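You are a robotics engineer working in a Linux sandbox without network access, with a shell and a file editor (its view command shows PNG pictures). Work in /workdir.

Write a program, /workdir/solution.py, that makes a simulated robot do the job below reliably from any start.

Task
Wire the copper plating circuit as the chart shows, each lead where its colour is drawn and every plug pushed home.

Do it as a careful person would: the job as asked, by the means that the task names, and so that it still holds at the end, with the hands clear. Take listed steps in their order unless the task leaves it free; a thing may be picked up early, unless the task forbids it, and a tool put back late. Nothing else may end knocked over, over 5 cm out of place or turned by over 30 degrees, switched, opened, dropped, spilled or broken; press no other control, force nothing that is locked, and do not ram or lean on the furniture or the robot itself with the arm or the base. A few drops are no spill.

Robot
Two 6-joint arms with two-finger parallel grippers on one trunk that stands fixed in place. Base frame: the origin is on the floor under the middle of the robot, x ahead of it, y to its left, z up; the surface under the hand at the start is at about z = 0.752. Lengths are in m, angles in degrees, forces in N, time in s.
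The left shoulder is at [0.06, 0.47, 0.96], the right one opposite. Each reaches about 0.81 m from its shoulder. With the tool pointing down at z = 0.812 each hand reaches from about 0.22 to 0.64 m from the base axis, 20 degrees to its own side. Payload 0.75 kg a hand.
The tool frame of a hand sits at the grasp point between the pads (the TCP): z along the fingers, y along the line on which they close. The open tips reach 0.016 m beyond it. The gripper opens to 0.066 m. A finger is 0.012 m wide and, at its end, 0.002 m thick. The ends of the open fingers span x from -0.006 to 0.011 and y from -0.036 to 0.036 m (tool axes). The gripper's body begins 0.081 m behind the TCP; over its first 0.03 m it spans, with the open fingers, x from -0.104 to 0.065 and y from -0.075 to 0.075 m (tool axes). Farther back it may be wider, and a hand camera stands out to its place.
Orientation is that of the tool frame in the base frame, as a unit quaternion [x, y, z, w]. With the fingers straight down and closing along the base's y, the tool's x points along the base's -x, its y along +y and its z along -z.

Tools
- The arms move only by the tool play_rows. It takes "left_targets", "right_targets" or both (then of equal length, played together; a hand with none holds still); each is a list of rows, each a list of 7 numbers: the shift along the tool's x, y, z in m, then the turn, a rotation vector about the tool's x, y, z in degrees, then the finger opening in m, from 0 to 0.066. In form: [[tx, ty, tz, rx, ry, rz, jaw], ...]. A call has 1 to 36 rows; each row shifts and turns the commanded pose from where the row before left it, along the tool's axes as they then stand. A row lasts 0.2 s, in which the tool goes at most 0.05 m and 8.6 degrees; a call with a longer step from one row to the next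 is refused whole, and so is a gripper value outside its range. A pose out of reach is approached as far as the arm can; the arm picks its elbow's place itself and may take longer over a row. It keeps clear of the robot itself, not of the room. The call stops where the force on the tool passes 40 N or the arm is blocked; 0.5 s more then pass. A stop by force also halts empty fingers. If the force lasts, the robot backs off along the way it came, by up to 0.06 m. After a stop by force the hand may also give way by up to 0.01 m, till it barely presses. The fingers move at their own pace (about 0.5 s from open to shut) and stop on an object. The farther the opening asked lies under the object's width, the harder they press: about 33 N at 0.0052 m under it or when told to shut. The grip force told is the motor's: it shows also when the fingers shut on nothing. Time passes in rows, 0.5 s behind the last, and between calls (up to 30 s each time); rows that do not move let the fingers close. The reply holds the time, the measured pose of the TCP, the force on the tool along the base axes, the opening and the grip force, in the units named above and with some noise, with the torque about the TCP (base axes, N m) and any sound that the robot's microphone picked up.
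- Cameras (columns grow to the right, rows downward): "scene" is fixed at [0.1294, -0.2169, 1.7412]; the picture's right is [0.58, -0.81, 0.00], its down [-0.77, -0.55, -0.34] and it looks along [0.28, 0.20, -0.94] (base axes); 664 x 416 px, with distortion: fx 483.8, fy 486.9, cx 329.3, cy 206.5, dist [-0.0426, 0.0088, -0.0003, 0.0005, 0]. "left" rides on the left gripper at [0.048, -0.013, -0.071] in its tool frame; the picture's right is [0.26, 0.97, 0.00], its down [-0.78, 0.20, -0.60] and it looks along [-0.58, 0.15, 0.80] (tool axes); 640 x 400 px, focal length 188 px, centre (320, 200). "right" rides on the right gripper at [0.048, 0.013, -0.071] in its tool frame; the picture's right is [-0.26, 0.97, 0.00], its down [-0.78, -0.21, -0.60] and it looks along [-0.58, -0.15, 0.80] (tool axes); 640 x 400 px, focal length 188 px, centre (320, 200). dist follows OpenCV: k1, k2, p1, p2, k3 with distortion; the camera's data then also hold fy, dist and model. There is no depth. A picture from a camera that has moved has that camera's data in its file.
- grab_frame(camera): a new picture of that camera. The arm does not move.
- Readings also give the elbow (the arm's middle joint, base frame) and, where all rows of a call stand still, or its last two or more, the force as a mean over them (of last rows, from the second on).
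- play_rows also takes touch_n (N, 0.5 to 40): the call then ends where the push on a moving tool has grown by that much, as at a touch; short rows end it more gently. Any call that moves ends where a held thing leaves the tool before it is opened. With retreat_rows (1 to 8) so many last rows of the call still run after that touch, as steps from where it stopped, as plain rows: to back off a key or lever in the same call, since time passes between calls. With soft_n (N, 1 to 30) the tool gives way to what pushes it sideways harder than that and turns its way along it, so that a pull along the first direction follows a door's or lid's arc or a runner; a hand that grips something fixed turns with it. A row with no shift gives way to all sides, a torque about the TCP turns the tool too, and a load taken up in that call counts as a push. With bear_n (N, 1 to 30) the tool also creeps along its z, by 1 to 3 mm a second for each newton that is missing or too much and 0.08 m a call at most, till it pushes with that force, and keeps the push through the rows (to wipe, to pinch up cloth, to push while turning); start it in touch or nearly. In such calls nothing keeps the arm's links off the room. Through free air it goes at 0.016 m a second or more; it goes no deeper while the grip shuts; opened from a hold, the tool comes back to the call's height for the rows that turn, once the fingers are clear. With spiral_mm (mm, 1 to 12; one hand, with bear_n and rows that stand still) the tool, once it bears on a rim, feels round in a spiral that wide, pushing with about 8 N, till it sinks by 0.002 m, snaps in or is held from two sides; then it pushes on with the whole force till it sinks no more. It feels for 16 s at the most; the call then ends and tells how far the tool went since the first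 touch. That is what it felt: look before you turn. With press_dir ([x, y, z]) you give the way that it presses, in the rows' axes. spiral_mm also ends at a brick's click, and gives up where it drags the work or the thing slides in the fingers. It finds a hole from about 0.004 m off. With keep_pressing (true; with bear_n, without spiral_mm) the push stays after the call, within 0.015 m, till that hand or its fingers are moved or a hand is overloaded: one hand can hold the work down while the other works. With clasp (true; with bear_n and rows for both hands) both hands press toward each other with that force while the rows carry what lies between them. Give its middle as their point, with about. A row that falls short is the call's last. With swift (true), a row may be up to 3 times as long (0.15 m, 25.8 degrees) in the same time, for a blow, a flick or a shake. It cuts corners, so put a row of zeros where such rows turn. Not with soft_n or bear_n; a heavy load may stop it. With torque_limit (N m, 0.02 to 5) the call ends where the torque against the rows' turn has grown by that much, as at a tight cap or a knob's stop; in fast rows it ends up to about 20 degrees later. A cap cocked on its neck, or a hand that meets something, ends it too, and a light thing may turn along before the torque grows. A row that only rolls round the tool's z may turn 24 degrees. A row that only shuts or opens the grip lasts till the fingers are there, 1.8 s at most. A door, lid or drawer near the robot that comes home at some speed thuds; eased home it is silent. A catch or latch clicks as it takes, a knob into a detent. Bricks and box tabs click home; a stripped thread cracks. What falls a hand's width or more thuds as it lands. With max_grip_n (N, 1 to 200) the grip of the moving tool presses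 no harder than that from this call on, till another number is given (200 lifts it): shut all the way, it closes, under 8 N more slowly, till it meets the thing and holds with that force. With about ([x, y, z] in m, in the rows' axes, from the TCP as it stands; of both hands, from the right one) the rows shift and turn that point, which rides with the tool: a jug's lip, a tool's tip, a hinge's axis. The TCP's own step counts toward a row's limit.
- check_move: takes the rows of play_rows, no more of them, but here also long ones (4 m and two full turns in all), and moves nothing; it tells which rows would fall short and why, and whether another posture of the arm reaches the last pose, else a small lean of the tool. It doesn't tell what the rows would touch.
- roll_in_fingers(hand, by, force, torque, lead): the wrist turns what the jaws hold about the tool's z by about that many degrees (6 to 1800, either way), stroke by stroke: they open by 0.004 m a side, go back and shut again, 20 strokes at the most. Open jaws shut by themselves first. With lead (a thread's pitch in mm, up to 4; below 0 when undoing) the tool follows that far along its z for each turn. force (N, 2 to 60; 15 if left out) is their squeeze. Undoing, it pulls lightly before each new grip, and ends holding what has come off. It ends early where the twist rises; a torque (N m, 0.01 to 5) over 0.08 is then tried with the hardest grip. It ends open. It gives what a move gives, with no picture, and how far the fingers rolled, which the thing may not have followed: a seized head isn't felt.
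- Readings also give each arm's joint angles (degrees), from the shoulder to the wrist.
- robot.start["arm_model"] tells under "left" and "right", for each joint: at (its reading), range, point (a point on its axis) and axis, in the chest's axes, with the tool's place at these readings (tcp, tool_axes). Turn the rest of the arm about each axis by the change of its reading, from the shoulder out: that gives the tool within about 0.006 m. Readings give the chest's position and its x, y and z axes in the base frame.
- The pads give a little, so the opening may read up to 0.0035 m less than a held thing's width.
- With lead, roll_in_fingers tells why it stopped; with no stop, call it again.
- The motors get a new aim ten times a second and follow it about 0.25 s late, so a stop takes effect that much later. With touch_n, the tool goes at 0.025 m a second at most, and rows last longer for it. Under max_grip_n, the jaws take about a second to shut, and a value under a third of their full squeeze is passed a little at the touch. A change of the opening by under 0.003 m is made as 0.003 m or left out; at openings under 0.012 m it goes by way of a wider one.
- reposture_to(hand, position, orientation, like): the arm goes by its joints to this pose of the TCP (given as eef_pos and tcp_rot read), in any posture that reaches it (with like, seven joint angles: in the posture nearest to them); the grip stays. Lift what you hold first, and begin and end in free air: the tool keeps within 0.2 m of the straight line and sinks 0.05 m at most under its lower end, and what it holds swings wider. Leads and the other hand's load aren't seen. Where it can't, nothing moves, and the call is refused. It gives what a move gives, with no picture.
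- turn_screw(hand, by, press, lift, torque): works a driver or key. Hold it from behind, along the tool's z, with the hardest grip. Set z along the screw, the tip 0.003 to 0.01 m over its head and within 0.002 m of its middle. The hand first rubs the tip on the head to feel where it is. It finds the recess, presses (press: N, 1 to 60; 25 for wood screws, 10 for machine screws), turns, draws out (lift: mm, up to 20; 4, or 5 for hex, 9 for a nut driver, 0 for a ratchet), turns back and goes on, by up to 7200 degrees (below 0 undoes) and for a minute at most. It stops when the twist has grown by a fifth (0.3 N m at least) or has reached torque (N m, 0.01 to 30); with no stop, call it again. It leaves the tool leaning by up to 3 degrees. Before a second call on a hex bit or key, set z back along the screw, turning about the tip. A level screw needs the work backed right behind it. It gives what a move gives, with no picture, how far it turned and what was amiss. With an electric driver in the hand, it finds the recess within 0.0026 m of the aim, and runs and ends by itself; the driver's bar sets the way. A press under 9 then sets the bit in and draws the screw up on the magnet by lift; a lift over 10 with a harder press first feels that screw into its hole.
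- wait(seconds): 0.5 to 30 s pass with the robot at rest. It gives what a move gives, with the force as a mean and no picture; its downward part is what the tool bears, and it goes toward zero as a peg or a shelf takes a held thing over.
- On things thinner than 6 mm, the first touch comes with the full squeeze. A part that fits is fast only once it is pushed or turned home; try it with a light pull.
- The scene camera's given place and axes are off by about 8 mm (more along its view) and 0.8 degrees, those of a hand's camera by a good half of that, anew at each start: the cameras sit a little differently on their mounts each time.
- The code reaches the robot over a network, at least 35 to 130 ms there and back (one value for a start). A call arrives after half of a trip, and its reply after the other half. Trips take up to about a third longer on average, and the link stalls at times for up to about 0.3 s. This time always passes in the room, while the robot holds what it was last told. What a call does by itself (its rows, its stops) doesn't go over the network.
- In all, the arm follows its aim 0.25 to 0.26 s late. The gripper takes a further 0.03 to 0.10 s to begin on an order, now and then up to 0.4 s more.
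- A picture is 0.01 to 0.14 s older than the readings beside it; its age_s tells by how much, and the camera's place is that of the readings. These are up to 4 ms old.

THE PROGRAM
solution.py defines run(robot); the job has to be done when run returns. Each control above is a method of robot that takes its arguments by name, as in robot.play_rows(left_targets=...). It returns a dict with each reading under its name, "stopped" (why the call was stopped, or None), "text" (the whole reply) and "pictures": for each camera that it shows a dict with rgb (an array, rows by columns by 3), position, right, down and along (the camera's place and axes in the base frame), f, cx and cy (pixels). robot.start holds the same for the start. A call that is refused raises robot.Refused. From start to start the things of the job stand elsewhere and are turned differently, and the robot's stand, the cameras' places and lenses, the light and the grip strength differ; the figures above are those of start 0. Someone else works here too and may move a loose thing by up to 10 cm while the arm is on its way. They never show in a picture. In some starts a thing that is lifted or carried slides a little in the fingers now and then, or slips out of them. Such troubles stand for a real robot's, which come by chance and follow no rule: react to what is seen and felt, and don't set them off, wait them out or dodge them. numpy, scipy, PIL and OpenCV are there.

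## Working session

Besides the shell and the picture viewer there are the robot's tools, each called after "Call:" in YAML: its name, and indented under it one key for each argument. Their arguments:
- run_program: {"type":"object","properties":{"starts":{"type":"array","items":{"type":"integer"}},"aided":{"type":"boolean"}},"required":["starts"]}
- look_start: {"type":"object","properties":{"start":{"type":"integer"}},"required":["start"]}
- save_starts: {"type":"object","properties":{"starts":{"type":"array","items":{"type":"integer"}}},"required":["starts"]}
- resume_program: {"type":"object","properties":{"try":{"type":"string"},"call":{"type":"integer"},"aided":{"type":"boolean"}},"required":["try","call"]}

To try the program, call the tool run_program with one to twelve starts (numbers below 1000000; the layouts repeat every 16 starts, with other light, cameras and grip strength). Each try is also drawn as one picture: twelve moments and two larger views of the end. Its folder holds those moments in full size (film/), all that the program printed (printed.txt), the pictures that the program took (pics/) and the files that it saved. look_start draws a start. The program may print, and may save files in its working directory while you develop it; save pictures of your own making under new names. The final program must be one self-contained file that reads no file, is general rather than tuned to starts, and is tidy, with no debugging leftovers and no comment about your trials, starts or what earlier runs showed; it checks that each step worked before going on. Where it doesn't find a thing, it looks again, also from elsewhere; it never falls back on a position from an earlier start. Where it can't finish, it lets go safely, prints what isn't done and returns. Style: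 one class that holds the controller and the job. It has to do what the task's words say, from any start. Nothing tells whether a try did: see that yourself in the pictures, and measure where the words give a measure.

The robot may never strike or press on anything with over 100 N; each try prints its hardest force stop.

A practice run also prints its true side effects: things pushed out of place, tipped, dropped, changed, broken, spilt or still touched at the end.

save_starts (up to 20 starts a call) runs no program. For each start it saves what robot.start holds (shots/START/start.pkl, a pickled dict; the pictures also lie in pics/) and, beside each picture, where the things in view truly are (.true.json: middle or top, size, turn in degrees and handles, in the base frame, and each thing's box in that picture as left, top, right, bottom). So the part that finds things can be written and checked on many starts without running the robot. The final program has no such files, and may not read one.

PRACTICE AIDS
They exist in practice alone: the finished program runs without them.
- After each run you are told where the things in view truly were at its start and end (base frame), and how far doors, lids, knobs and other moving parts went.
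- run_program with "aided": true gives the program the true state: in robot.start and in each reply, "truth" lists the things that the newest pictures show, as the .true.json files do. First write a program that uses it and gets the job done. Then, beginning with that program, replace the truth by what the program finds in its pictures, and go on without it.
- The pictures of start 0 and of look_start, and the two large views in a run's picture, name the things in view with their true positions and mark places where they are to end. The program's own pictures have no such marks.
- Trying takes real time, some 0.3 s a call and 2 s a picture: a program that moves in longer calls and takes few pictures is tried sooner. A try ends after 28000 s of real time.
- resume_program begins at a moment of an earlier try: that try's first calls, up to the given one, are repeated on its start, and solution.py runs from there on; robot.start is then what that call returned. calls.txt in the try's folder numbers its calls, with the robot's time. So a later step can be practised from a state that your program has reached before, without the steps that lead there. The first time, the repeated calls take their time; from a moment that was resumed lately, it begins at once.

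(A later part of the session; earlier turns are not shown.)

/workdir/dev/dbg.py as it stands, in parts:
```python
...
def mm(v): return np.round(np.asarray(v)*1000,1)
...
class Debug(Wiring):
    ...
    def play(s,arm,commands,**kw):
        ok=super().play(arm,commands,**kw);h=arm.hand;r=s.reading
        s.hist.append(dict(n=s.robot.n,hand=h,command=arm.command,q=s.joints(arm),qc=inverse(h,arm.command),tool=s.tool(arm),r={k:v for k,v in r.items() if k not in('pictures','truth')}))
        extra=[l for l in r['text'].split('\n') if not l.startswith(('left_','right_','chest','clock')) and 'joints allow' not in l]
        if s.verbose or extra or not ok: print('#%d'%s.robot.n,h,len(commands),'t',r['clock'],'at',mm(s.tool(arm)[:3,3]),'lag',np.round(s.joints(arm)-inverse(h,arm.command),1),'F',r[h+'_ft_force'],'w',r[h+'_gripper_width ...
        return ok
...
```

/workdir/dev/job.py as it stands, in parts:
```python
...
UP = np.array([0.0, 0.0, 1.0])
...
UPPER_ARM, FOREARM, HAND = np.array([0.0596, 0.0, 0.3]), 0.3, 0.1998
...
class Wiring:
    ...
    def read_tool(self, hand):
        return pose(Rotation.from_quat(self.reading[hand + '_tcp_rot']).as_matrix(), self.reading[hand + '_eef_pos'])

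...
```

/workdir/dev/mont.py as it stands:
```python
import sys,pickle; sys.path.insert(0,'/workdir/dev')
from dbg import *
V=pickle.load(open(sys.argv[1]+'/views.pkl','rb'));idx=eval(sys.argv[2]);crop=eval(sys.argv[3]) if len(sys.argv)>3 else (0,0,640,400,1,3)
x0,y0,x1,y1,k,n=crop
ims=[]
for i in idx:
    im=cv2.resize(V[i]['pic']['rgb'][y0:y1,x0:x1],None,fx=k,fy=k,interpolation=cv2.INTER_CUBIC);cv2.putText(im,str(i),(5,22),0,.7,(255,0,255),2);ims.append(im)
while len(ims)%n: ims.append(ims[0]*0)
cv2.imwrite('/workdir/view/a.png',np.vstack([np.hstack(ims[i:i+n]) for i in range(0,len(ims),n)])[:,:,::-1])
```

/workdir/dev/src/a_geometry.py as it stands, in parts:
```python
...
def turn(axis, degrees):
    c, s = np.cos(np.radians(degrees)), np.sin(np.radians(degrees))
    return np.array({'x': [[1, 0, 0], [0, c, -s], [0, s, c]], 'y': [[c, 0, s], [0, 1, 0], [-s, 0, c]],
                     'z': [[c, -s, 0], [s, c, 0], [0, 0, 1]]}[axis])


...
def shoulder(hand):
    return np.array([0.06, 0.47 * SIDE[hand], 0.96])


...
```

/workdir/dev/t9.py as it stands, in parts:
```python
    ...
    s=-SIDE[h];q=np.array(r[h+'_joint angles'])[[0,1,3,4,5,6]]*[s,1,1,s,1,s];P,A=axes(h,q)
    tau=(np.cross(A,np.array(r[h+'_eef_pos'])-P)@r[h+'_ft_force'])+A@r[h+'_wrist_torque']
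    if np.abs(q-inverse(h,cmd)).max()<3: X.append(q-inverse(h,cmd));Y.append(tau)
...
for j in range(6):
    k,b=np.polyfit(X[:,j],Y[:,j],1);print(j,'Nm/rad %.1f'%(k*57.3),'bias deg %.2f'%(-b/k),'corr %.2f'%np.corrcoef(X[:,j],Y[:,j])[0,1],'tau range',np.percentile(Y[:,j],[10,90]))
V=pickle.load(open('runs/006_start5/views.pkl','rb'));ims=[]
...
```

Call:
run_program:
  starts: [5]
  aided: true

```text
start 5: the program ran to its end; ended at 132 s after 135 calls; force stops 0; side effects: none; picture: runs/008_start5/film.png
truly, at the start (base frame, m): red test lead middle [0.48, 0.239, 0.743]; red banana plug middle [0.335, 0.242, 0.747], turned -83.0 degrees; red banana plug middle [0.341, 0.2, 0.747], turned -78.0 degrees; yellow test lead middle [0.427, -0.249, 0.743]; yellow banana plug middle [0.292, -0.195, 0.747], turned -103.0 degrees; yellow banana plug middle [0.282, -0.237, 0.747], turned -103.0 degrees; blue test lead middle [0.46, 0.329, 0.743]; blue banana plug middle [0.31, 0.347, 0.747], turned -97.0 degrees; blue banana plug middle [0.326, 0.3, 0.747], turned -80.0 degrees; black test lead middle [0.485, -0.354, 0.742]; black banana plug middle [0.359, -0.302, 0.747], turned -118.0 degrees; black banana plug middle [0.338, -0.341, 0.747], turned -118.0 degrees; centrifuge rotor middle [0.335, -0.475, 0.761], turned -90.0 degrees
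truly, at the end (base frame, m): red test lead middle [0.508, 0.119, 0.799]; red banana plug middle [0.464, 0.052, 0.845], turned -96.0 degrees; red banana plug middle [0.339, 0.185, 0.747], turned 77.0 degrees; yellow test lead middle [0.427, -0.249, 0.743]; yellow banana plug middle [0.292, -0.195, 0.747], turned -103.0 degrees; yellow banana plug middle [0.282, -0.237, 0.747], turned -103.0 degrees; blue test lead middle [0.46, 0.329, 0.743]; blue banana plug middle [0.31, 0.347, 0.747], turned -97.0 degrees; blue banana plug middle [0.326, 0.3, 0.747], turned -80.0 degrees; black test lead middle [0.485, -0.354, 0.742]; black banana plug middle [0.359, -0.302, 0.747], turned -118.0 degrees; black banana plug middle [0.338, -0.341, 0.747], turned -118.0 degrees; centrifuge rotor middle [0.335, -0.475, 0.761], turned -90.0 degrees; centrifuge lid middle [0.555, -0.475, 0.777], turned -90.0 degrees; red bottle cap middle [0.515, 0.588, 0.76], turned -90.0 degrees; bench centrifuge middle [0.445, -0.675, 0.796], turned -90.0 degrees
 F [-2.5, 4.3, 21.9] T [0.12, 0.05, -0.08] 
#118 look 26 left True q 0.40 n 258 s 0.1 [ 0.  -0.2 -0.2] [-0.  0. -0.]
held [16.7  0.3 16.8] [61.   1.5] 0.43 tip-socket [ 2.1 -0.7 -5.9] axis [  1.3   0.1 -57.3]
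      truth [([0.468, 0.052, 0.846], 8, 0.817)]
push tip [ 2.6 -1.1 -6.3] lag [ 0.3 -3.6 -1.3  0.7  1.3  1.1] F [-3.4, 5.4, 22.2] T [0.1, 0.05, -0.08] 
push tip [ 2.7 -1.2 -6.6] lag [ 0.3 -3.9 -1.3  0.8  1.2  1.2] F [-2.7, 4.5, 24.6] T [0.1, -0.05, -0.06] 
#121 look 27 left True q 0.40 n 260 s 0.1 [ 0.  -0.2 -0.1] [-0.1  0.  -0. ]
held [16.7  0.3 16.8] [60.9  1.4] 0.45 tip-socket [ 2.3 -0.8 -6.3] axis [  1.8  -0.5 -57.3]
      truth [([0.468, 0.052, 0.845], 8, 0.816)]
push tip [ 2.9 -1.2 -6.9] lag [ 0.4 -4.1 -1.4  1.   1.3  1.1] F [-2.4, 4.8, 26.9] T [0.11, -0.02, -0.07] 
push tip [ 2.9 -1.2 -7.1] lag [ 0.4 -4.4 -1.5  1.   1.5  1.2] F [-2.6, 5.9, 26.9] T [0.14, -0.03, -0.1] 
#124 look 28 left True q 0.41 n 259 s 0.1 [-0.  -0.2 -0.3] [-0.  0. -0.]
held [16.7  0.3 16.7] [61.   1.5] 0.46 tip-socket [ 2.2 -0.8 -6.8] axis [  2.3  -0.8 -57.2]
      truth [([0.468, 0.052, 0.845], 7, 0.816)]
push tip [ 2.9 -1.4 -7.3] lag [ 0.4 -4.6 -1.7  1.1  1.5  1.3] F [-3.1, 6.5, 29.5] T [0.17, -0.03, -0.08] 
#126 left 2 t 120.5 at [ 41.3  52.2 116.4] lag [ 0.3 -1.2 -0.7  0.6  0.7  0.6] F [-1.4, 4.1, 12.6] w 0.0122 31.2   
     miss [-0.4 -0.2 -0.1] [-0.  0. -0.] q [ -60.   40.   94.   91.   48. -127.]
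#127 look 29 left True q 0.40 n 262 s 0.1 [ 0.3 -0.3  0.1] [-0.1  0.   0. ]
held [16.7  0.3 16.8] [61.   1.5] 0.44 tip-socket [ 2.3 -0.8 -7.2] axis [  2.5  -1.1 -57.2]
#128 left 4 t 123.3 at [ 41.2  52.  116.4] lag [ 0.3 -1.1 -0.8  0.5  0.7  0.9] F [0.3, 0.8, -0.2] w 0.0361 0.0   
#129 look 30 left True q 0.39 n 260 s 0.3 [ 0.4 -0.3  0.2] [-0.1  0.1 -0.1]
#130 left 3 t 124.8 at [  2.9  58.8 137.8] lag [ 0.   1.8 -0.2  0.5  0.1 -0.4] F [2.7, -5.3, -3.9] w 0.0361 0.0   
     miss [-2.6  2.8 -6.4] [1.  0.2 0.2] q [ -64.   34.  100.   88.   51. -126.]
#131 look 31 left True q 0.44 n 303 s 0.2 [ 0.6 -0.3 -0. ] [-0.  0.  0.]
#132 left 16 t 129.0 at [-32.3 120.1 221.3] lag [-0.3  1.3  0.   0.3 -0.3 -0.6] F [5.3, -5.3, 0.4] w 0.0361 0.0   
     miss [-2.3  0.1  1.3] [-0.2  0.  -0. ] q [-49.  21.  81.   7.  73. -51.]
#133 look 32 left True q 0.58 n 482 s 0.1 [-0.1  0.3 -0. ] [ 0.1 -0.  -0. ]
#134 left 9 t 131.8 at [-102.4  359.6  282. ] lag [-0.1  0.6 -0.1 -0.4 -0.4 -0.1] F [4.7, -3.6, 0.5] w 0.0361 0.0   
     miss [-2.4 -0.4  2. ] [-0.8 -0.1 -0.1] q [-22. -14. 113.  -2.  82. -22.]
```

```bash
cd /workdir; grep -v "look\|miss" runs/008_start5/printed.txt | sed -n '5,150p' | cut -c1-170
```

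```text
red [-95.4 241.2   6.5] yaw 7.4 pitch -0.0 q 0.76 sh 1.00 like 1.30
red [-88.9 196.9   6.5] yaw 12.5 pitch -0.0 q 0.75 sh 1.00 like 1.30
#8 left 4 t 13.8 at [-70.7 241.5  74.1] lag [-0.2 -0.8 -0.1 -0.2 -0.1  0.1] F [-1.1, 0.4, 2.0] w 0.0361 0.0   
red [-96.3 240.7   6.7] yaw 6.9 pitch -0.0 q 0.77 sh 1.00 like 0.00
#10 left 3 t 15.2 at [-72.5 243.9  38.1] lag [-0.  -0.8  0.2 -0.3  0.3 -0.1] F [-2.3, 2.0, 1.8] w 0.0361 0.0   
red [-96.2 241.4   7.2] yaw 6.8 pitch -0.1 q 0.73 sh 1.00 like 0.00
#12 left 3 t 16.5 at [-71.5 242.   23.2] lag [-0.1 -0.9  0.4 -0.3  0.2  0. ] F [-4.4, 2.8, 1.9] w 0.0361 0.2   
#13 left 2 t 17.5 at [-72.4 243.2  22. ] lag [-0.2 -0.8 -0.1 -0.5 -0.2  0.4] F [-1.9, 1.2, 1.4] w 0.0361 0.1   
#14 left 2 t 18.6 at [-73.  244.9  13.7] lag [-0.2 -0.6 -0.2 -0.4  0.5  0.1] F [-3.1, 1.8, 2.3] w 0.0361 0.0   
red [-96.1 241.1   7.4] yaw 7.0 pitch -0.0 q 0.71 sh 1.00 like 0.00
#16 left 4 t 20.3 at [-72.1 243.3  13.1] lag [-0.2 -0.5 -0.3 -0.7  0.2  0.5] F [1.1, -0.1, 6.4] w 0.0122 30.9   
#17 left 4 t 21.7 at [-70.9 245.   83. ] lag [ 0.1  1.7  0.2 -0.4 -0.2  0.4] F [0.0, -0.8, -3.3] w 0.0122 30.9   
held [17.1  0.2 17.1] [59.9  0.5] 0.70 tip-socket [-158.7  188.7   -6.4] axis [-56.9  -6.2   1.8]
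#19 left 25 t 27.7 at [ 41.1  53.2 154. ] lag [-0.1 -0.9 -0.1 -0.4  0.3  0.4] F [-0.2, -0.6, 2.5] w 0.0122 30.8   
held [17.   0.3 16.8] [62.   1.3] 0.54 tip-socket [-0.4  0.4 30.5] axis [ -1.9   1.4 -57.2]
#21 left 3 t 29.2 at [ 41.6  52.  136.3] lag [-0.  -0.8 -0.2 -0.2  0.3  0. ] F [-0.3, -0.3, 2.3] w 0.0122 30.8   
held [17.   0.3 16.9] [61.6  0.9] 0.47 tip-socket [ 0.3  0.1 12.3] axis [ -1.3   0.8 -57.3]
peck 0 5 tip [0.1 7.1 0.9] lag [ 0.2 -0.7 -0.1 -0.6  0.4  0.6] F [-2.7, 4.0, 2.5] T [0.02, 0.05, 0.06] 
     tip [0.7 4.9 1. ] lag [ 0.3 -1.1 -0.2 -0.5  0.4  0.7] F [-0.9, 1.4, 4.1] T [0.09, -0.02, 0.13] 
     tip [1.6 3.2 1.1] lag [ 0.3 -1.5 -0.7  0.2  0.5  0.7] F [0.9, 1.4, 9.0] T [-0.09, -0.05, -0.13] 
held [16.9  0.3 16.9] [61.7  0.8] 0.47 tip-socket [1.4 3.7 1.2] axis [ -0.6   0.7 -57.3]
      truth [([0.468, 0.056, 0.852], 6, 0.823)]
peck 0 0 tip [ 0.1 -1.   2. ] lag [ 0.1 -0.7  0.1 -0.2 -0.   0.2] F [-2.1, 2.7, 1.7] T [-0.04, 0.09, -0.07] 
     tip [ 0.6 -1.5  0.8] lag [ 0.1 -0.9 -0.5  0.1  0.1  0.2] F [1.6, -1.6, 4.7] T [-0.09, 0.07, -0.1] 
     tip [ 0.7 -1.5  0.8] lag [ 0.  -1.4 -0.7  0.5  0.4  0.3] F [-1.3, -0.9, 10.1] T [0.1, 0.02, 0.06] 
held [17.1  0.3 17. ] [60.9  0.9] 0.41 tip-socket [ 0.9 -1.2  0.8] axis [ -0.1   0.5 -57.3]
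      truth [([0.468, 0.051, 0.852], 10, 0.823)]
peck -1.5 0 tip [-1.5 -1.4  4.2] lag [ 0.2 -0.9 -0.2  0.   0.1  0. ] F [0.3, -0.7, 2.3] T [0.05, -0.01, 0.13] 
     tip [-1.4 -1.   0.8] lag [ 0.1 -1.1 -0.2  0.3 -0.1 -0.2] F [-0.7, 0.9, 6.5] T [-0.11, 0.08, -0.11] 
     tip [-1.1 -1.2  0.7] lag [ 0.  -1.7 -0.5  0.8  0.5  0.2] F [-3.2, 4.5, 12.6] T [0.0, 0.02, -0.08] 
held [17.1  0.3 16.9] [60.7  0.8] 0.40 tip-socket [-1.4 -1.   0.9] axis [  0.1   0.5 -57.3]
      truth [([0.465, 0.051, 0.852], 10, 0.823)]
peck -3 0 tip [-2.  -0.6  5.5] lag [ 0.1 -0.8 -0.1 -0.   0.  -0. ] F [-0.5, 0.5, 1.5] T [-0.05, 0.03, -0.02] 
     tip [-2.2 -0.3  0.9] lag [ 0.1 -1.1 -0.5 -0.1  0.5  0.4] F [-0.9, 1.4, 5.7] T [0.05, -0.02, 0.12] 
     tip [-1.4 -0.9  0.8] lag [ 0.2 -1.6 -0.6  0.5  0.6  0.3] F [-2.4, 2.2, 10.1] T [0.12, 0.2, 0.01] 
held [17.   0.2 17.1] [60.6  0.7] 0.39 tip-socket [-1.1 -1.   0.9] axis [  0.3   0.4 -57.3]
      truth [([0.465, 0.051, 0.852], 10, 0.823)]
peck -4.5 0 tip [-4.3 -1.5  5.2] lag [ 0.2 -0.9 -0.1 -0.2  0.   0.1] F [1.5, 0.2, 1.8] T [-0.04, 0.07, -0.03] 
     tip [-4.1 -1.3  0.8] lag [ 0.1 -1.1 -0.3  0.5  0.  -0.3] F [1.7, -1.2, 5.7] T [-0.06, 0.11, -0.1] 
     tip [-4.  -1.2  0.7] lag [ 0.  -1.7 -0.5  1.   0.5  0.1] F [-1.4, 1.7, 10.7] T [0.01, -0.03, -0.08] 
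held [17.   0.2 17. ] [60.7  0.8] 0.43 tip-socket [-4.1 -1.   0.7] axis [  0.1   0.5 -57.3]
      truth [([0.463, 0.051, 0.852], 10, 0.823)]
peck 1.5 0 tip [ 3.5 -2.   6.1] lag [-0.1 -0.8  0.4  0.   0.2 -0.2] F [-3.1, 2.9, 2.2] T [0.02, -0.03, 0.11] 
     tip [ 2.7 -0.2 -1.4] lag [ 0.1 -0.7 -0.8 -0.5  0.1  0.5] F [2.3, -1.2, 3.1] T [-0.11, 0.03, -0.09] 
     tip [ 2.8 -0.4 -2. ] lag [ 0.3 -1.1 -0.7  0.4  0.1  0. ] F [4.6, -5.3, 4.6] T [-0.11, -0.15, 0.05] 
held [17.   0.2 16.9] [60.7  1. ] 0.42 tip-socket [ 2.7 -0.2 -1.9] axis [ -0.    0.7 -57.3]
      truth [([0.469, 0.052, 0.849], 10, 0.82)]
peck -1.5 1.5 tip [-1.8  2.   3. ] lag [-0.1 -0.8 -0.4 -0.2  0.4  0.5] F [-0.2, 0.5, 1.3] T [0.05, -0.09, 0.09] 
     tip [-1.4  1.8  1.3] lag [-0.  -1.3  0.  -0.1  0.4  0.8] F [-4.2, 6.3, 6.9] T [0.01, 0.13, -0.07] 
     tip [ 0.2 -0.1  0.7] lag [ 0.  -1.6 -0.2  1.   0.7  0. ] F [-3.3, 3.8, 11.6] T [0.07, 0.12, -0.06] 
held [16.9  0.2 17. ] [60.9  0.7] 0.41 tip-socket [0.1 0.1 0.8] axis [  0.2   0.4 -57.3]
      truth [([0.467, 0.052, 0.852], 8, 0.823)]
peck -1.5 3 tip [-1.1  3.4  2.7] lag [-0.1 -0.6 -0.5 -0.5  0.5  0.3] F [-1.7, 0.7, 1.1] T [0.05, -0.11, 0.09] 
     tip [-0.2  2.9  0.8] lag [ 0.1 -1.  -0.6 -0.3  0.5  0.6] F [-0.4, 0.7, 5.5] T [0.11, 0.04, 0.1] 
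     tip [0.1 2.6 0.8] lag [ 0.2 -1.5 -0.7  0.5  0.7  0.6] F [-0.4, 2.8, 12.7] T [0.07, 0.09, -0.07] 
held [16.9  0.1 17.1] [60.8  0.6] 0.43 tip-socket [-0.1  2.8  1.1] axis [  0.2   0.5 -57.3]
      truth [([0.467, 0.055, 0.852], 8, 0.823)]
peck -1.5 -1.5 tip [-1.6 -1.6  3.3] lag [ 0.2 -0.7  0.2 -0.6 -0.2  0.6] F [-2.5, 5.3, 1.2] T [-0.07, 0.14, -0.08] 
     tip [-0.6 -2.6  1. ] lag [ 0.1 -0.9 -0.4  0.   0.1 -0.1] F [-0.5, 1.5, 4.6] T [0.02, 0.08, -0.03] 
     tip [-0.5 -2.6  1. ] lag [ 0.1 -1.4 -0.7  0.6  0.6 -0. ] F [-0.1, 2.0, 10.0] T [-0.04, 0.07, -0.07] 
held [16.9  0.2 17. ] [61.   0.7] 0.38 tip-socket [-0.8 -2.4  1.1] axis [ -0.2   0.4 -57.3]
      truth [([0.466, 0.05, 0.852], 9, 0.823)]
peck -1.5 -3 tip [-1.1 -4.5  3.5] lag [-0.  -0.8 -0.3 -0.   0.  -0.1] F [0.6, -1.1, 2.0] T [0.02, -0.04, 0.13] 
     tip [-1.4 -2.8  1.1] lag [ 0.  -1.1 -0.4 -0.3 -0.1  0.5] F [-0.2, 0.9, 4.7] T [-0.12, 0.1, -0.06] 
     tip [-0.3 -3.4  0.9] lag [ 0.  -1.6 -0.6  0.3  0.7  0.6] F [-4.6, 3.6, 11.6] T [0.13, 0.15, 0.01] 
held [16.9  0.2 17. ] [60.8  0.6] 0.41 tip-socket [-0.6 -3.7  1.1] axis [  0.1   0.6 -57.3]
      truth [([0.466, 0.048, 0.852], 9, 0.823)]
peck 0 0 tip [0.7 0.6 3.2] lag [ 0.1 -0.7 -0.2 -0.3  0.2  0.2] F [-1.0, 0.7, 1.2] T [-0.07, 0.1, -0.01] 
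     tip [ 1.1 -0.4  0.4] lag [ 0.2 -0.9 -0.5 -0.   0.4  0.4] F [0.2, 0.0, 3.9] T [0.06, -0.03, -0.01] 
     tip [ 1.5 -0.7 -0.1] lag [ 0.3 -1.4 -0.5  0.7  0.4 -0.2] F [2.4, 0.7, 7.6] T [-0.04, -0.04, -0.11] 
held [16.9  0.2 17. ] [60.9  0.8] 0.43 tip-socket [ 1.4 -0.6 -0.1] axis [ -0.1   0.3 -57.3]
      truth [([0.468, 0.052, 0.851], 9, 0.822)]
peck -1 0 tip [ 0.2 -1.3  4.7] lag [-0.2 -0.5  0.1  0.   0.6 -0. ] F [-3.3, 3.8, 2.5] T [0.02, -0.01, 0.12] 
     tip [ 0.1 -1.6  0.6] lag [-0.2 -0.9 -0.4  0.7  0.6 -0.2] F [-2.0, -0.6, 7.1] T [0.09, 0.02, 0.14] 
     tip [ 0.3 -1.5  0.6] lag [-0.  -1.3 -0.6  1.2  0.5  0. ] F [2.0, -1.6, 11.6] T [-0.02, 0.01, -0.08] 
held [16.9  0.2 17. ] [60.9  0.7] 0.43 tip-socket [-0.  -1.5  0.9] axis [ -0.1   0.4 -57.3]
      truth [([0.467, 0.051, 0.852], 9, 0.823)]
peck -2 0 tip [-1.2  0.3  3.3] lag [ 0.1 -0.7 -0.4 -0.2  0.5 -0.1] F [0.1, -0.6, 2.3] T [0.01, -0.05, 0.16] 
     tip [-1.4 -0.5  0.8] lag [ 0.1 -0.9 -0.5 -0.   0.7  0.1] F [0.0, 0.8, 4.7] T [0.03, -0.05, 0.13] 
     tip [-1.2 -0.7  0.8] lag [ 0.1 -1.6 -0.5  0.4  0.9  0.3] F [-1.4, 2.3, 9.2] T [0.15, 0.0, 0.14] 
held [16.9  0.2 17. ] [60.9  0.7] 0.38 tip-socket [-1.3 -0.7  1. ] axis [ -0.1   0.5 -57.3]
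      truth [([0.466, 0.051, 0.852], 9, 0.823)]
peck -1 1 tip [ 0.6 -0.4  6.3] lag [ 0.  -0.9  0.7  0.2 -0.1 -0.2] F [-1.9, 5.0, 2.3] T [-0.06, 0.1, -0.02] 
     tip [1.1 0.3 0.3] lag [ 0.2 -0.9 -0.4  0.4  0.  -0.3] F [2.1, -0.9, 3.9] T [-0.19, -0.05, -0.11] 
     tip [1.1 0.3 0.3] lag [ 0.4 -1.4 -0.7  0.7  0.4 -0. ] F [4.7, -0.1, 8.5] T [-0.18, -0.21, -0.08] 
held [16.9  0.2 17. ] [60.9  0.7] 0.43 tip-socket [1.  0.2 0.5] axis [ -0.2   0.2 -57.3]
      truth [([0.468, 0.052, 0.852], 9, 0.823)]
push tip [1.1 0.3 0.3] lag [ 0.4 -1.8 -0.7  0.3  0.5  0.5] F [2.3, -0.9, 9.2] T [-0.12, -0.13, -0.06] 
push tip [ 1.2 -0.1 -3. ] lag [ 0.3 -1.8 -0.7  0.5  0.6  0.4] F [3.0, -0.1, 8.9] T [-0.12, -0.21, 0.04] 
held [16.8  0.2 16.9] [61.   0.5] 0.45 tip-socket [ 1.  -0.1 -3.1] axis [ -0.3  -0.  -57.3]
      truth [([0.468, 0.052, 0.848], 7, 0.819)]
push tip [ 1.3  0.  -4.8] lag [ 0.3 -2.  -0.8  0.3  0.6  0.7] F [1.2, 2.1, 12.4] T [-0.04, -0.08, -0.06] 
push tip [ 1.4 -0.5 -5.4] lag [ 0.2 -2.2 -0.9  0.1  0.9  1.1] F [-3.1, 5.6, 15.4] T [0.01, 0.05, -0.08] 
held [16.9  0.1 17. ] [61.2  0.6] 0.48 tip-socket [ 1.  -0.5 -5.2] axis [ -0.2   0.2 -57.3]
      truth [([0.468, 0.052, 0.846], 7, 0.817)]
push tip [ 1.9 -1.1 -5.7] lag [ 0.2 -2.5 -1.   0.2  1.   1.1] F [-4.6, 6.6, 17.1] T [0.12, 0.15, -0.03] 
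push tip [ 2.1 -1.1 -5.7] lag [ 0.2 -2.8 -1.   0.5  1.   0.9] F [-3.8, 4.7, 18.4] T [0.11, 0.12, -0.06] 
held [16.7  0.3 16.9] [60.8  1.1] 0.38 tip-socket [ 1.9 -0.7 -5.4] axis [  0.9   0.1 -57.3]
      truth [([0.468, 0.052, 0.846], 8, 0.817)]
push tip [ 2.4 -1.1 -5.9] lag [ 0.2 -3.1 -1.1  0.3  1.1  1.3] F [-4.2, 5.5, 19.5] T [0.12, 0.09, -0.05] 
push tip [ 2.6 -1.2 -6.1] lag [ 0.3 -3.3 -1.   1.   1.1  0.8] F [-2.5, 4.3, 21.9] T [0.12, 0.05, -0.08] 
held [16.7  0.3 16.8] [61.   1.5] 0.43 tip-socket [ 2.1 -0.7 -5.9] axis [  1.3   0.1 -57.3]
      truth [([0.468, 0.052, 0.846], 8, 0.817)]
push tip [ 2.6 -1.1 -6.3] lag [ 0.3 -3.6 -1.3  0.7  1.3  1.1] F [-3.4, 5.4, 22.2] T [0.1, 0.05, -0.08] 
push tip [ 2.7 -1.2 -6.6] lag [ 0.3 -3.9 -1.3  0.8  1.2  1.2] F [-2.7, 4.5, 24.6] T [0.1, -0.05, -0.06] 
held [16.7  0.3 16.8] [60.9  1.4] 0.45 tip-socket [ 2.3 -0.8 -6.3] axis [  1.8  -0.5 -57.3]
      truth [([0.468, 0.052, 0.845], 8, 0.816)]
push tip [ 2.9 -1.2 -6.9] lag [ 0.4 -4.1 -1.4  1.   1.3  1.1] F [-2.4, 4.8, 26.9] T [0.11, -0.02, -0.07] 
push tip [ 2.9 -1.2 -7.1] lag [ 0.4 -4.4 -1.5  1.   1.5  1.2] F [-2.6, 5.9, 26.9] T [0.14, -0.03, -0.1] 
held [16.7  0.3 16.7] [61.   1.5] 0.46 tip-socket [ 2.2 -0.8 -6.8] axis [  2.3  -0.8 -57.2]
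      truth [([0.468, 0.052, 0.845], 7, 0.816)]
push tip [ 2.9 -1.4 -7.3] lag [ 0.4 -4.6 -1.7  1.1  1.5  1.3] F [-3.1, 6.5, 29.5] T [0.17, -0.03, -0.08] 
#126 left 2 t 120.5 at [ 41.3  52.2 116.4] lag [ 0.3 -1.2 -0.7  0.6  0.7  0.6] F [-1.4, 4.1, 12.6] w 0.0122 31.2   
held [16.7  0.3 16.8] [61.   1.5] 0.44 tip-socket [ 2.3 -0.8 -7.2] axis [  2.5  -1.1 -57.2]
#128 left 4 t 123.3 at [ 41.2  52.  116.4] lag [ 0.3 -1.1 -0.8  0.5  0.7  0.9] F [0.3, 0.8, -0.2] w 0.0361 0.0   
#130 left 3 t 124.8 at [  2.9  58.8 137.8] lag [ 0.   1.8 -0.2  0.5  0.1 -0.4] F [2.7, -5.3, -3.9] w 0.0361 0.0   
#132 left 16 t 129.0 at [-32.3 120.1 221.3] lag [-0.3  1.3  0.   0.3 -0.3 -0.6] F [5.3, -5.3, 0.4] w 0.0361 0.0   
#134 left 9 t 131.8 at [-102.4  359.6  282. ] lag [-0.1  0.6 -0.1 -0.4 -0.4 -0.1] F [4.7, -3.6, 0.5] w 0.0361 0.0   
```

```bash
cd /workdir; cat > dev/t11.py <<'E'
import sys,pickle; sys.path.insert(0,'/workdir/dev')
from dbg import *
np.set_printoptions(precision=2)
V=pickle.load(open(f'runs/008_start5/views.pkl','rb'))
for i,d in enumerate(V):
    T=d['camera']@inv(d['mount'])
    if i in (4,5,6,7,8,9,10,11,14,15,22,23,29,30,31,32): print(i,d['anchored'],mm(T[:3,3]),'%.1f'%np.degrees(np.arctan2(T[0,2],-T[2,2])),[(t['centre'],t['tilt'],t['yaw'],t['foot_top_z']) for t in d['truth'] if t['name']=='red banana plug'][:1])
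print(V[8]['truth'][1])
E
python3 dev/t11.py | cut -c1-250;  python3 dev/mont.py runs/008_start5 "[5,6,7,8,9,10,14,23,29,30]" "(285,105,365,255,4.6,5)"
```

```text
4 False [-72.5 243.9  38.1] -31.7 [([0.335, 0.242, 0.747], 90, -83.0, [0.74, 0.753])]
5 False [-73.  244.9  13.7] -32.0 [([0.335, 0.242, 0.747], 90, -83.0, [0.74, 0.753])]
6 True [-71.1 244.9  82.5] -31.8 [([0.336, 0.243, 0.816], 94, -83.0, [0.808, 0.825])]
7 True [ 41.6  51.9 154.5] 59.8 [([0.468, 0.052, 0.881], 7, -96.0, [0.852, 0.91])]
8 True [ 41.9  52.  136.4] 60.1 [([0.468, 0.052, 0.863], 7, -96.0, [0.834, 0.893])]
9 True [ 42.4  55.7 125.2] 60.9 [([0.468, 0.056, 0.852], 6, -96.0, [0.823, 0.882])]
10 True [ 41.9  50.8 124.9] 60.7 [([0.468, 0.051, 0.852], 10, -97.0, [0.823, 0.881])]
11 True [ 39.5  51.  125.1] 60.6 [([0.465, 0.051, 0.852], 10, -97.0, [0.823, 0.881])]
14 True [ 43.7  51.8 122.2] 60.5 [([0.469, 0.052, 0.849], 10, -97.0, [0.82, 0.879])]
15 True [ 40.8  52.2 124.9] 61.0 [([0.467, 0.052, 0.852], 8, -97.0, [0.823, 0.881])]
22 True [ 41.9  52.4 124.5] 60.5 [([0.468, 0.052, 0.852], 9, -97.0, [0.823, 0.881])]
23 True [ 41.9  52.2 120.8] 60.7 [([0.468, 0.052, 0.848], 7, -97.0, [0.819, 0.877])]
29 True [ 41.4  52.5 116.2] 63.5 [([0.468, 0.052, 0.844], 7, -98.0, [0.815, 0.874])]
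30 True [ 41.4  52.4 116.1] 63.5 [([0.464, 0.052, 0.845], 2, -96.0, [0.816, 0.873])]
31 True [  2.9  59.3 137.3] 63.3 [([0.464, 0.052, 0.845], 2, -96.0, [0.816, 0.873])]
32 True [-32.1 120.  221.5] 9.9 [([0.464, 0.052, 0.845], 2, -96.0, [0.816, 0.873])]
{'name': 'red banana plug', 'centre': [0.468, 0.052, 0.863], 'size': [0.013, 0.013, 0.057], 'yaw': -96.0, 'tilt': 7, 'foot_top_z': [0.834, 0.893]}
```

View /workdir/view/a.png

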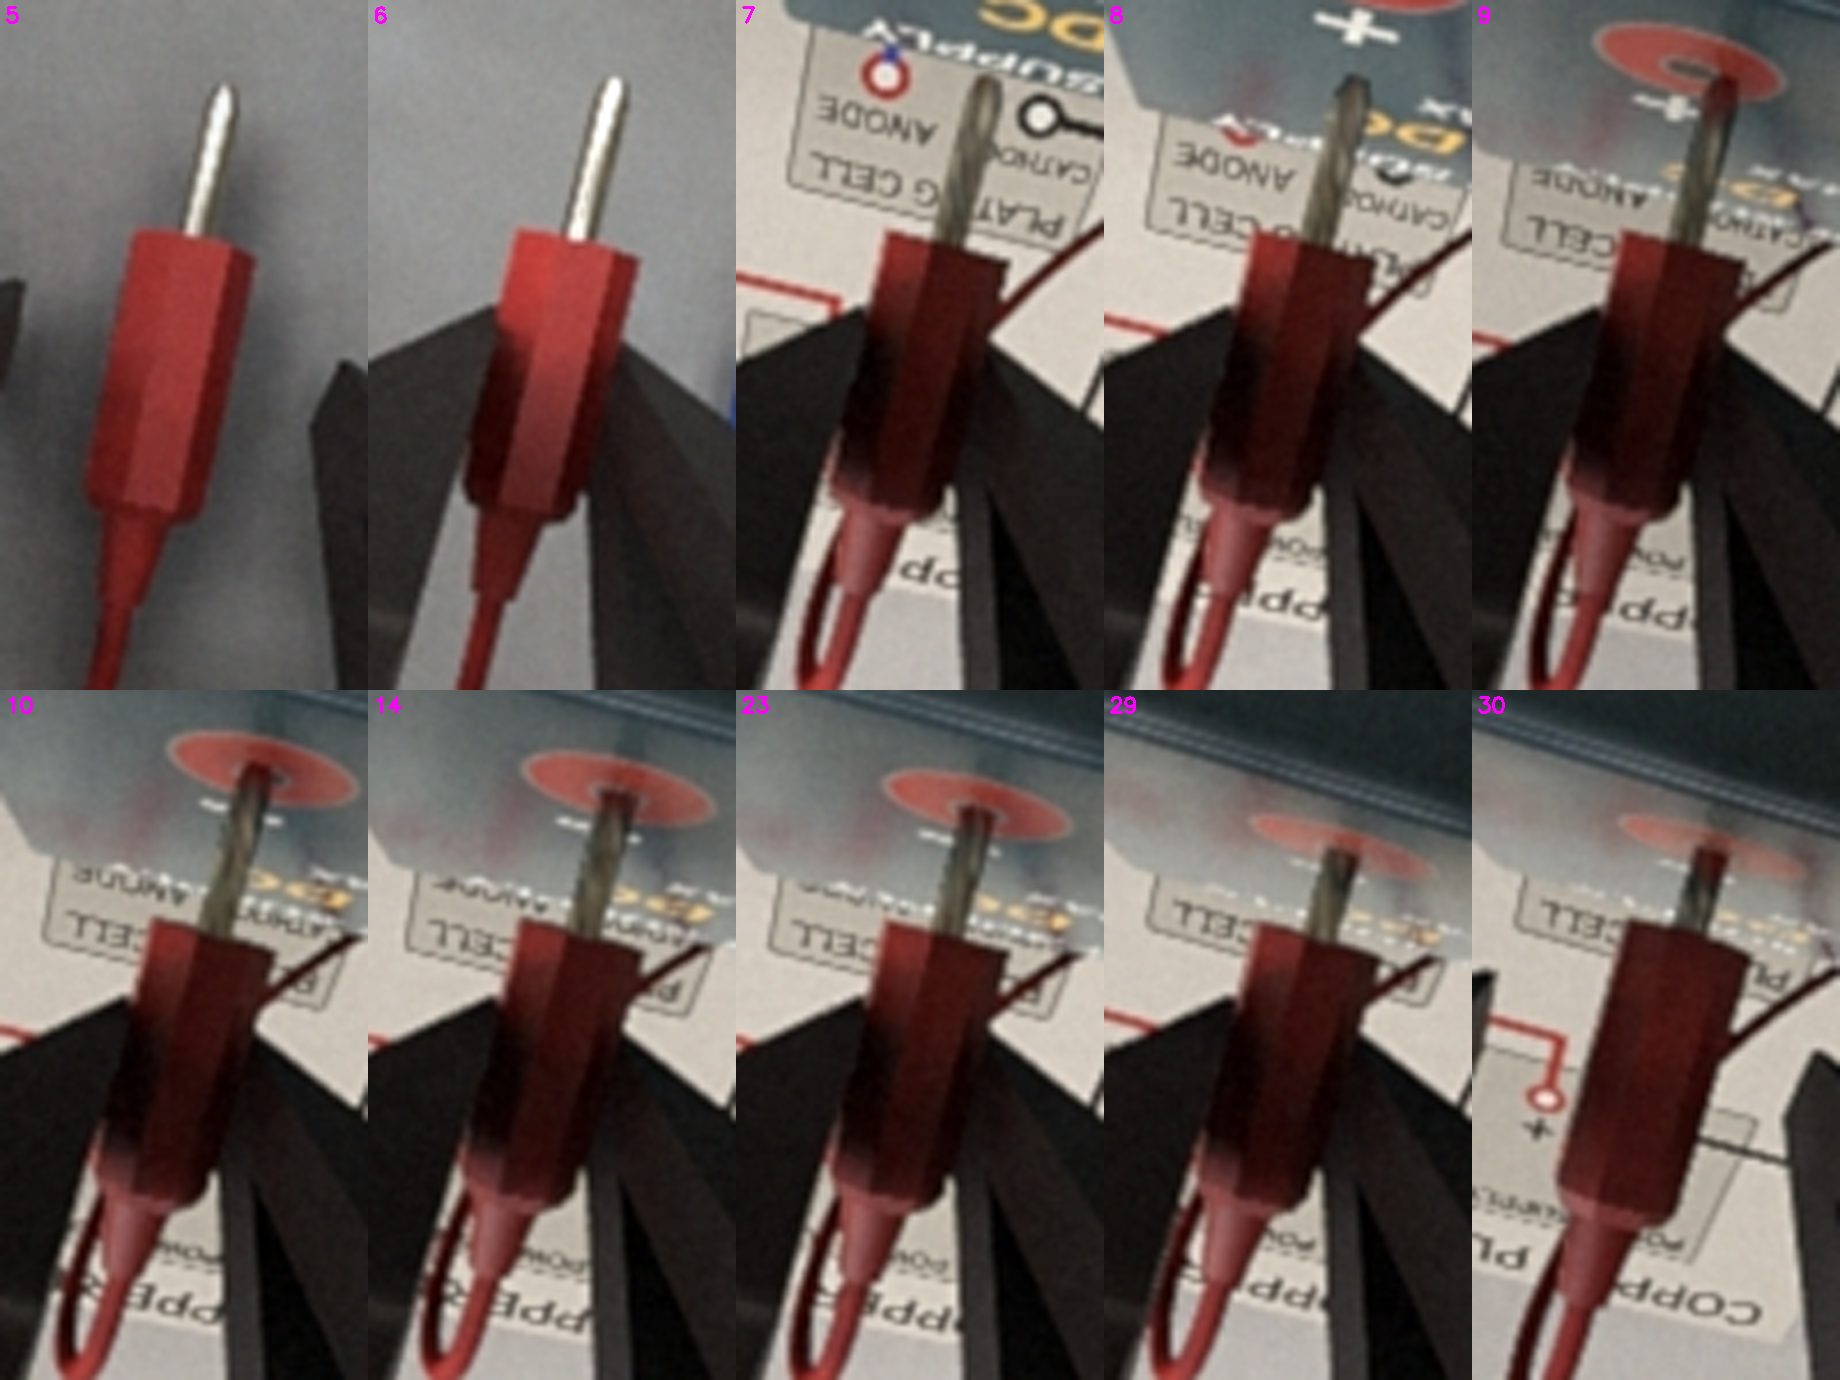

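```bash
cd /workdir; cat > dev/t13.py <<'E'
import sys,pickle; sys.path.insert(0,'/workdir/dev')
from dbg import *
np.set_printoptions(precision=2)
def axes(h,q):
    R0=turn('z',q[0]);R1=R0@turn('y',q[1]);R2=R1@turn('y',q[2]);R3=R2@turn('z',q[3]);R4=R3@turn('y',q[4])
    s=shoulder(h);e=s+R1@UPPER_ARM;w=e+FOREARM*R2[:,2]
    return np.array([s,s,e,w,w,w]),np.array([UP,R0[:,1],R0[:,1],R2[:,2],R3[:,1],R4[:,2]])
X=[];Y=[]
for run in sys.argv[1:]:
  for d in pickle.load(open(f'runs/{run}/hist.pkl','rb')):
    h,r,q=d['hand'],d['r'],d['q'];P,A=axes(h,q)
    tau=(np.cross(A,np.array(r[h+'_eef_pos'])-P)@r[h+'_ft_force'])+A@r[h+'_wrist_torque']
    X.append(q-d['qc']);Y.append(tau)
X=np.array(X);Y=np.array(Y)
im=np.full((800,1500,3),255,np.uint8)
for j in range(6):
    k,b=np.polyfit(Y[:,j],X[:,j],1);print(j,'deg/Nm %.3f'%k,'bias deg %.2f'%b,'corr %.2f'%np.corrcoef(X[:,j],Y[:,j])[0,1],'res %.2f'%np.std(X[:,j]-k*Y[:,j]-b),'tau range',np.percentile(Y[:,j],[1,99]))
    x,y=X[:,j],Y[:,j]
    for a,c in zip(x,y): cv2.circle(im,(int(j%3*500+20+460*(c-y.min())/np.ptp(y)),int(j//3*400+380-360*(a-x.min())/np.ptp(x))),2,(0,0,200),-1)
    cv2.putText(im,'j%d tau %.1f..%.1f lag %.1f..%.1f'%(j,y.min(),y.max(),x.min(),x.max()),(j%3*500+20,j//3*400+20),0,.6,(0,0,0),1)
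cv2.imwrite('view/a.png',im)
E
python3 dev/t13.py 007_start5 008_start5
```

```text
0 deg/Nm 0.082 bias deg 0.11 corr 0.30 res 0.14 tau range [-1.3   1.24]
1 deg/Nm 0.353 bias deg 0.36 corr 0.89 res 0.57 tau range [-13.75   2.23]
2 deg/Nm 0.201 bias deg -0.14 corr 0.86 res 0.21 tau range [-8.28  1.53]
3 deg/Nm 0.519 bias deg -0.18 corr 0.74 res 0.28 tau range [-0.44  2.79]
4 deg/Nm 0.271 bias deg 0.14 corr 0.71 res 0.22 tau range [-1.41  2.8 ]
5 deg/Nm 1.888 bias deg 0.30 corr 0.22 res 0.35 tau range [-0.11  0.13]
```

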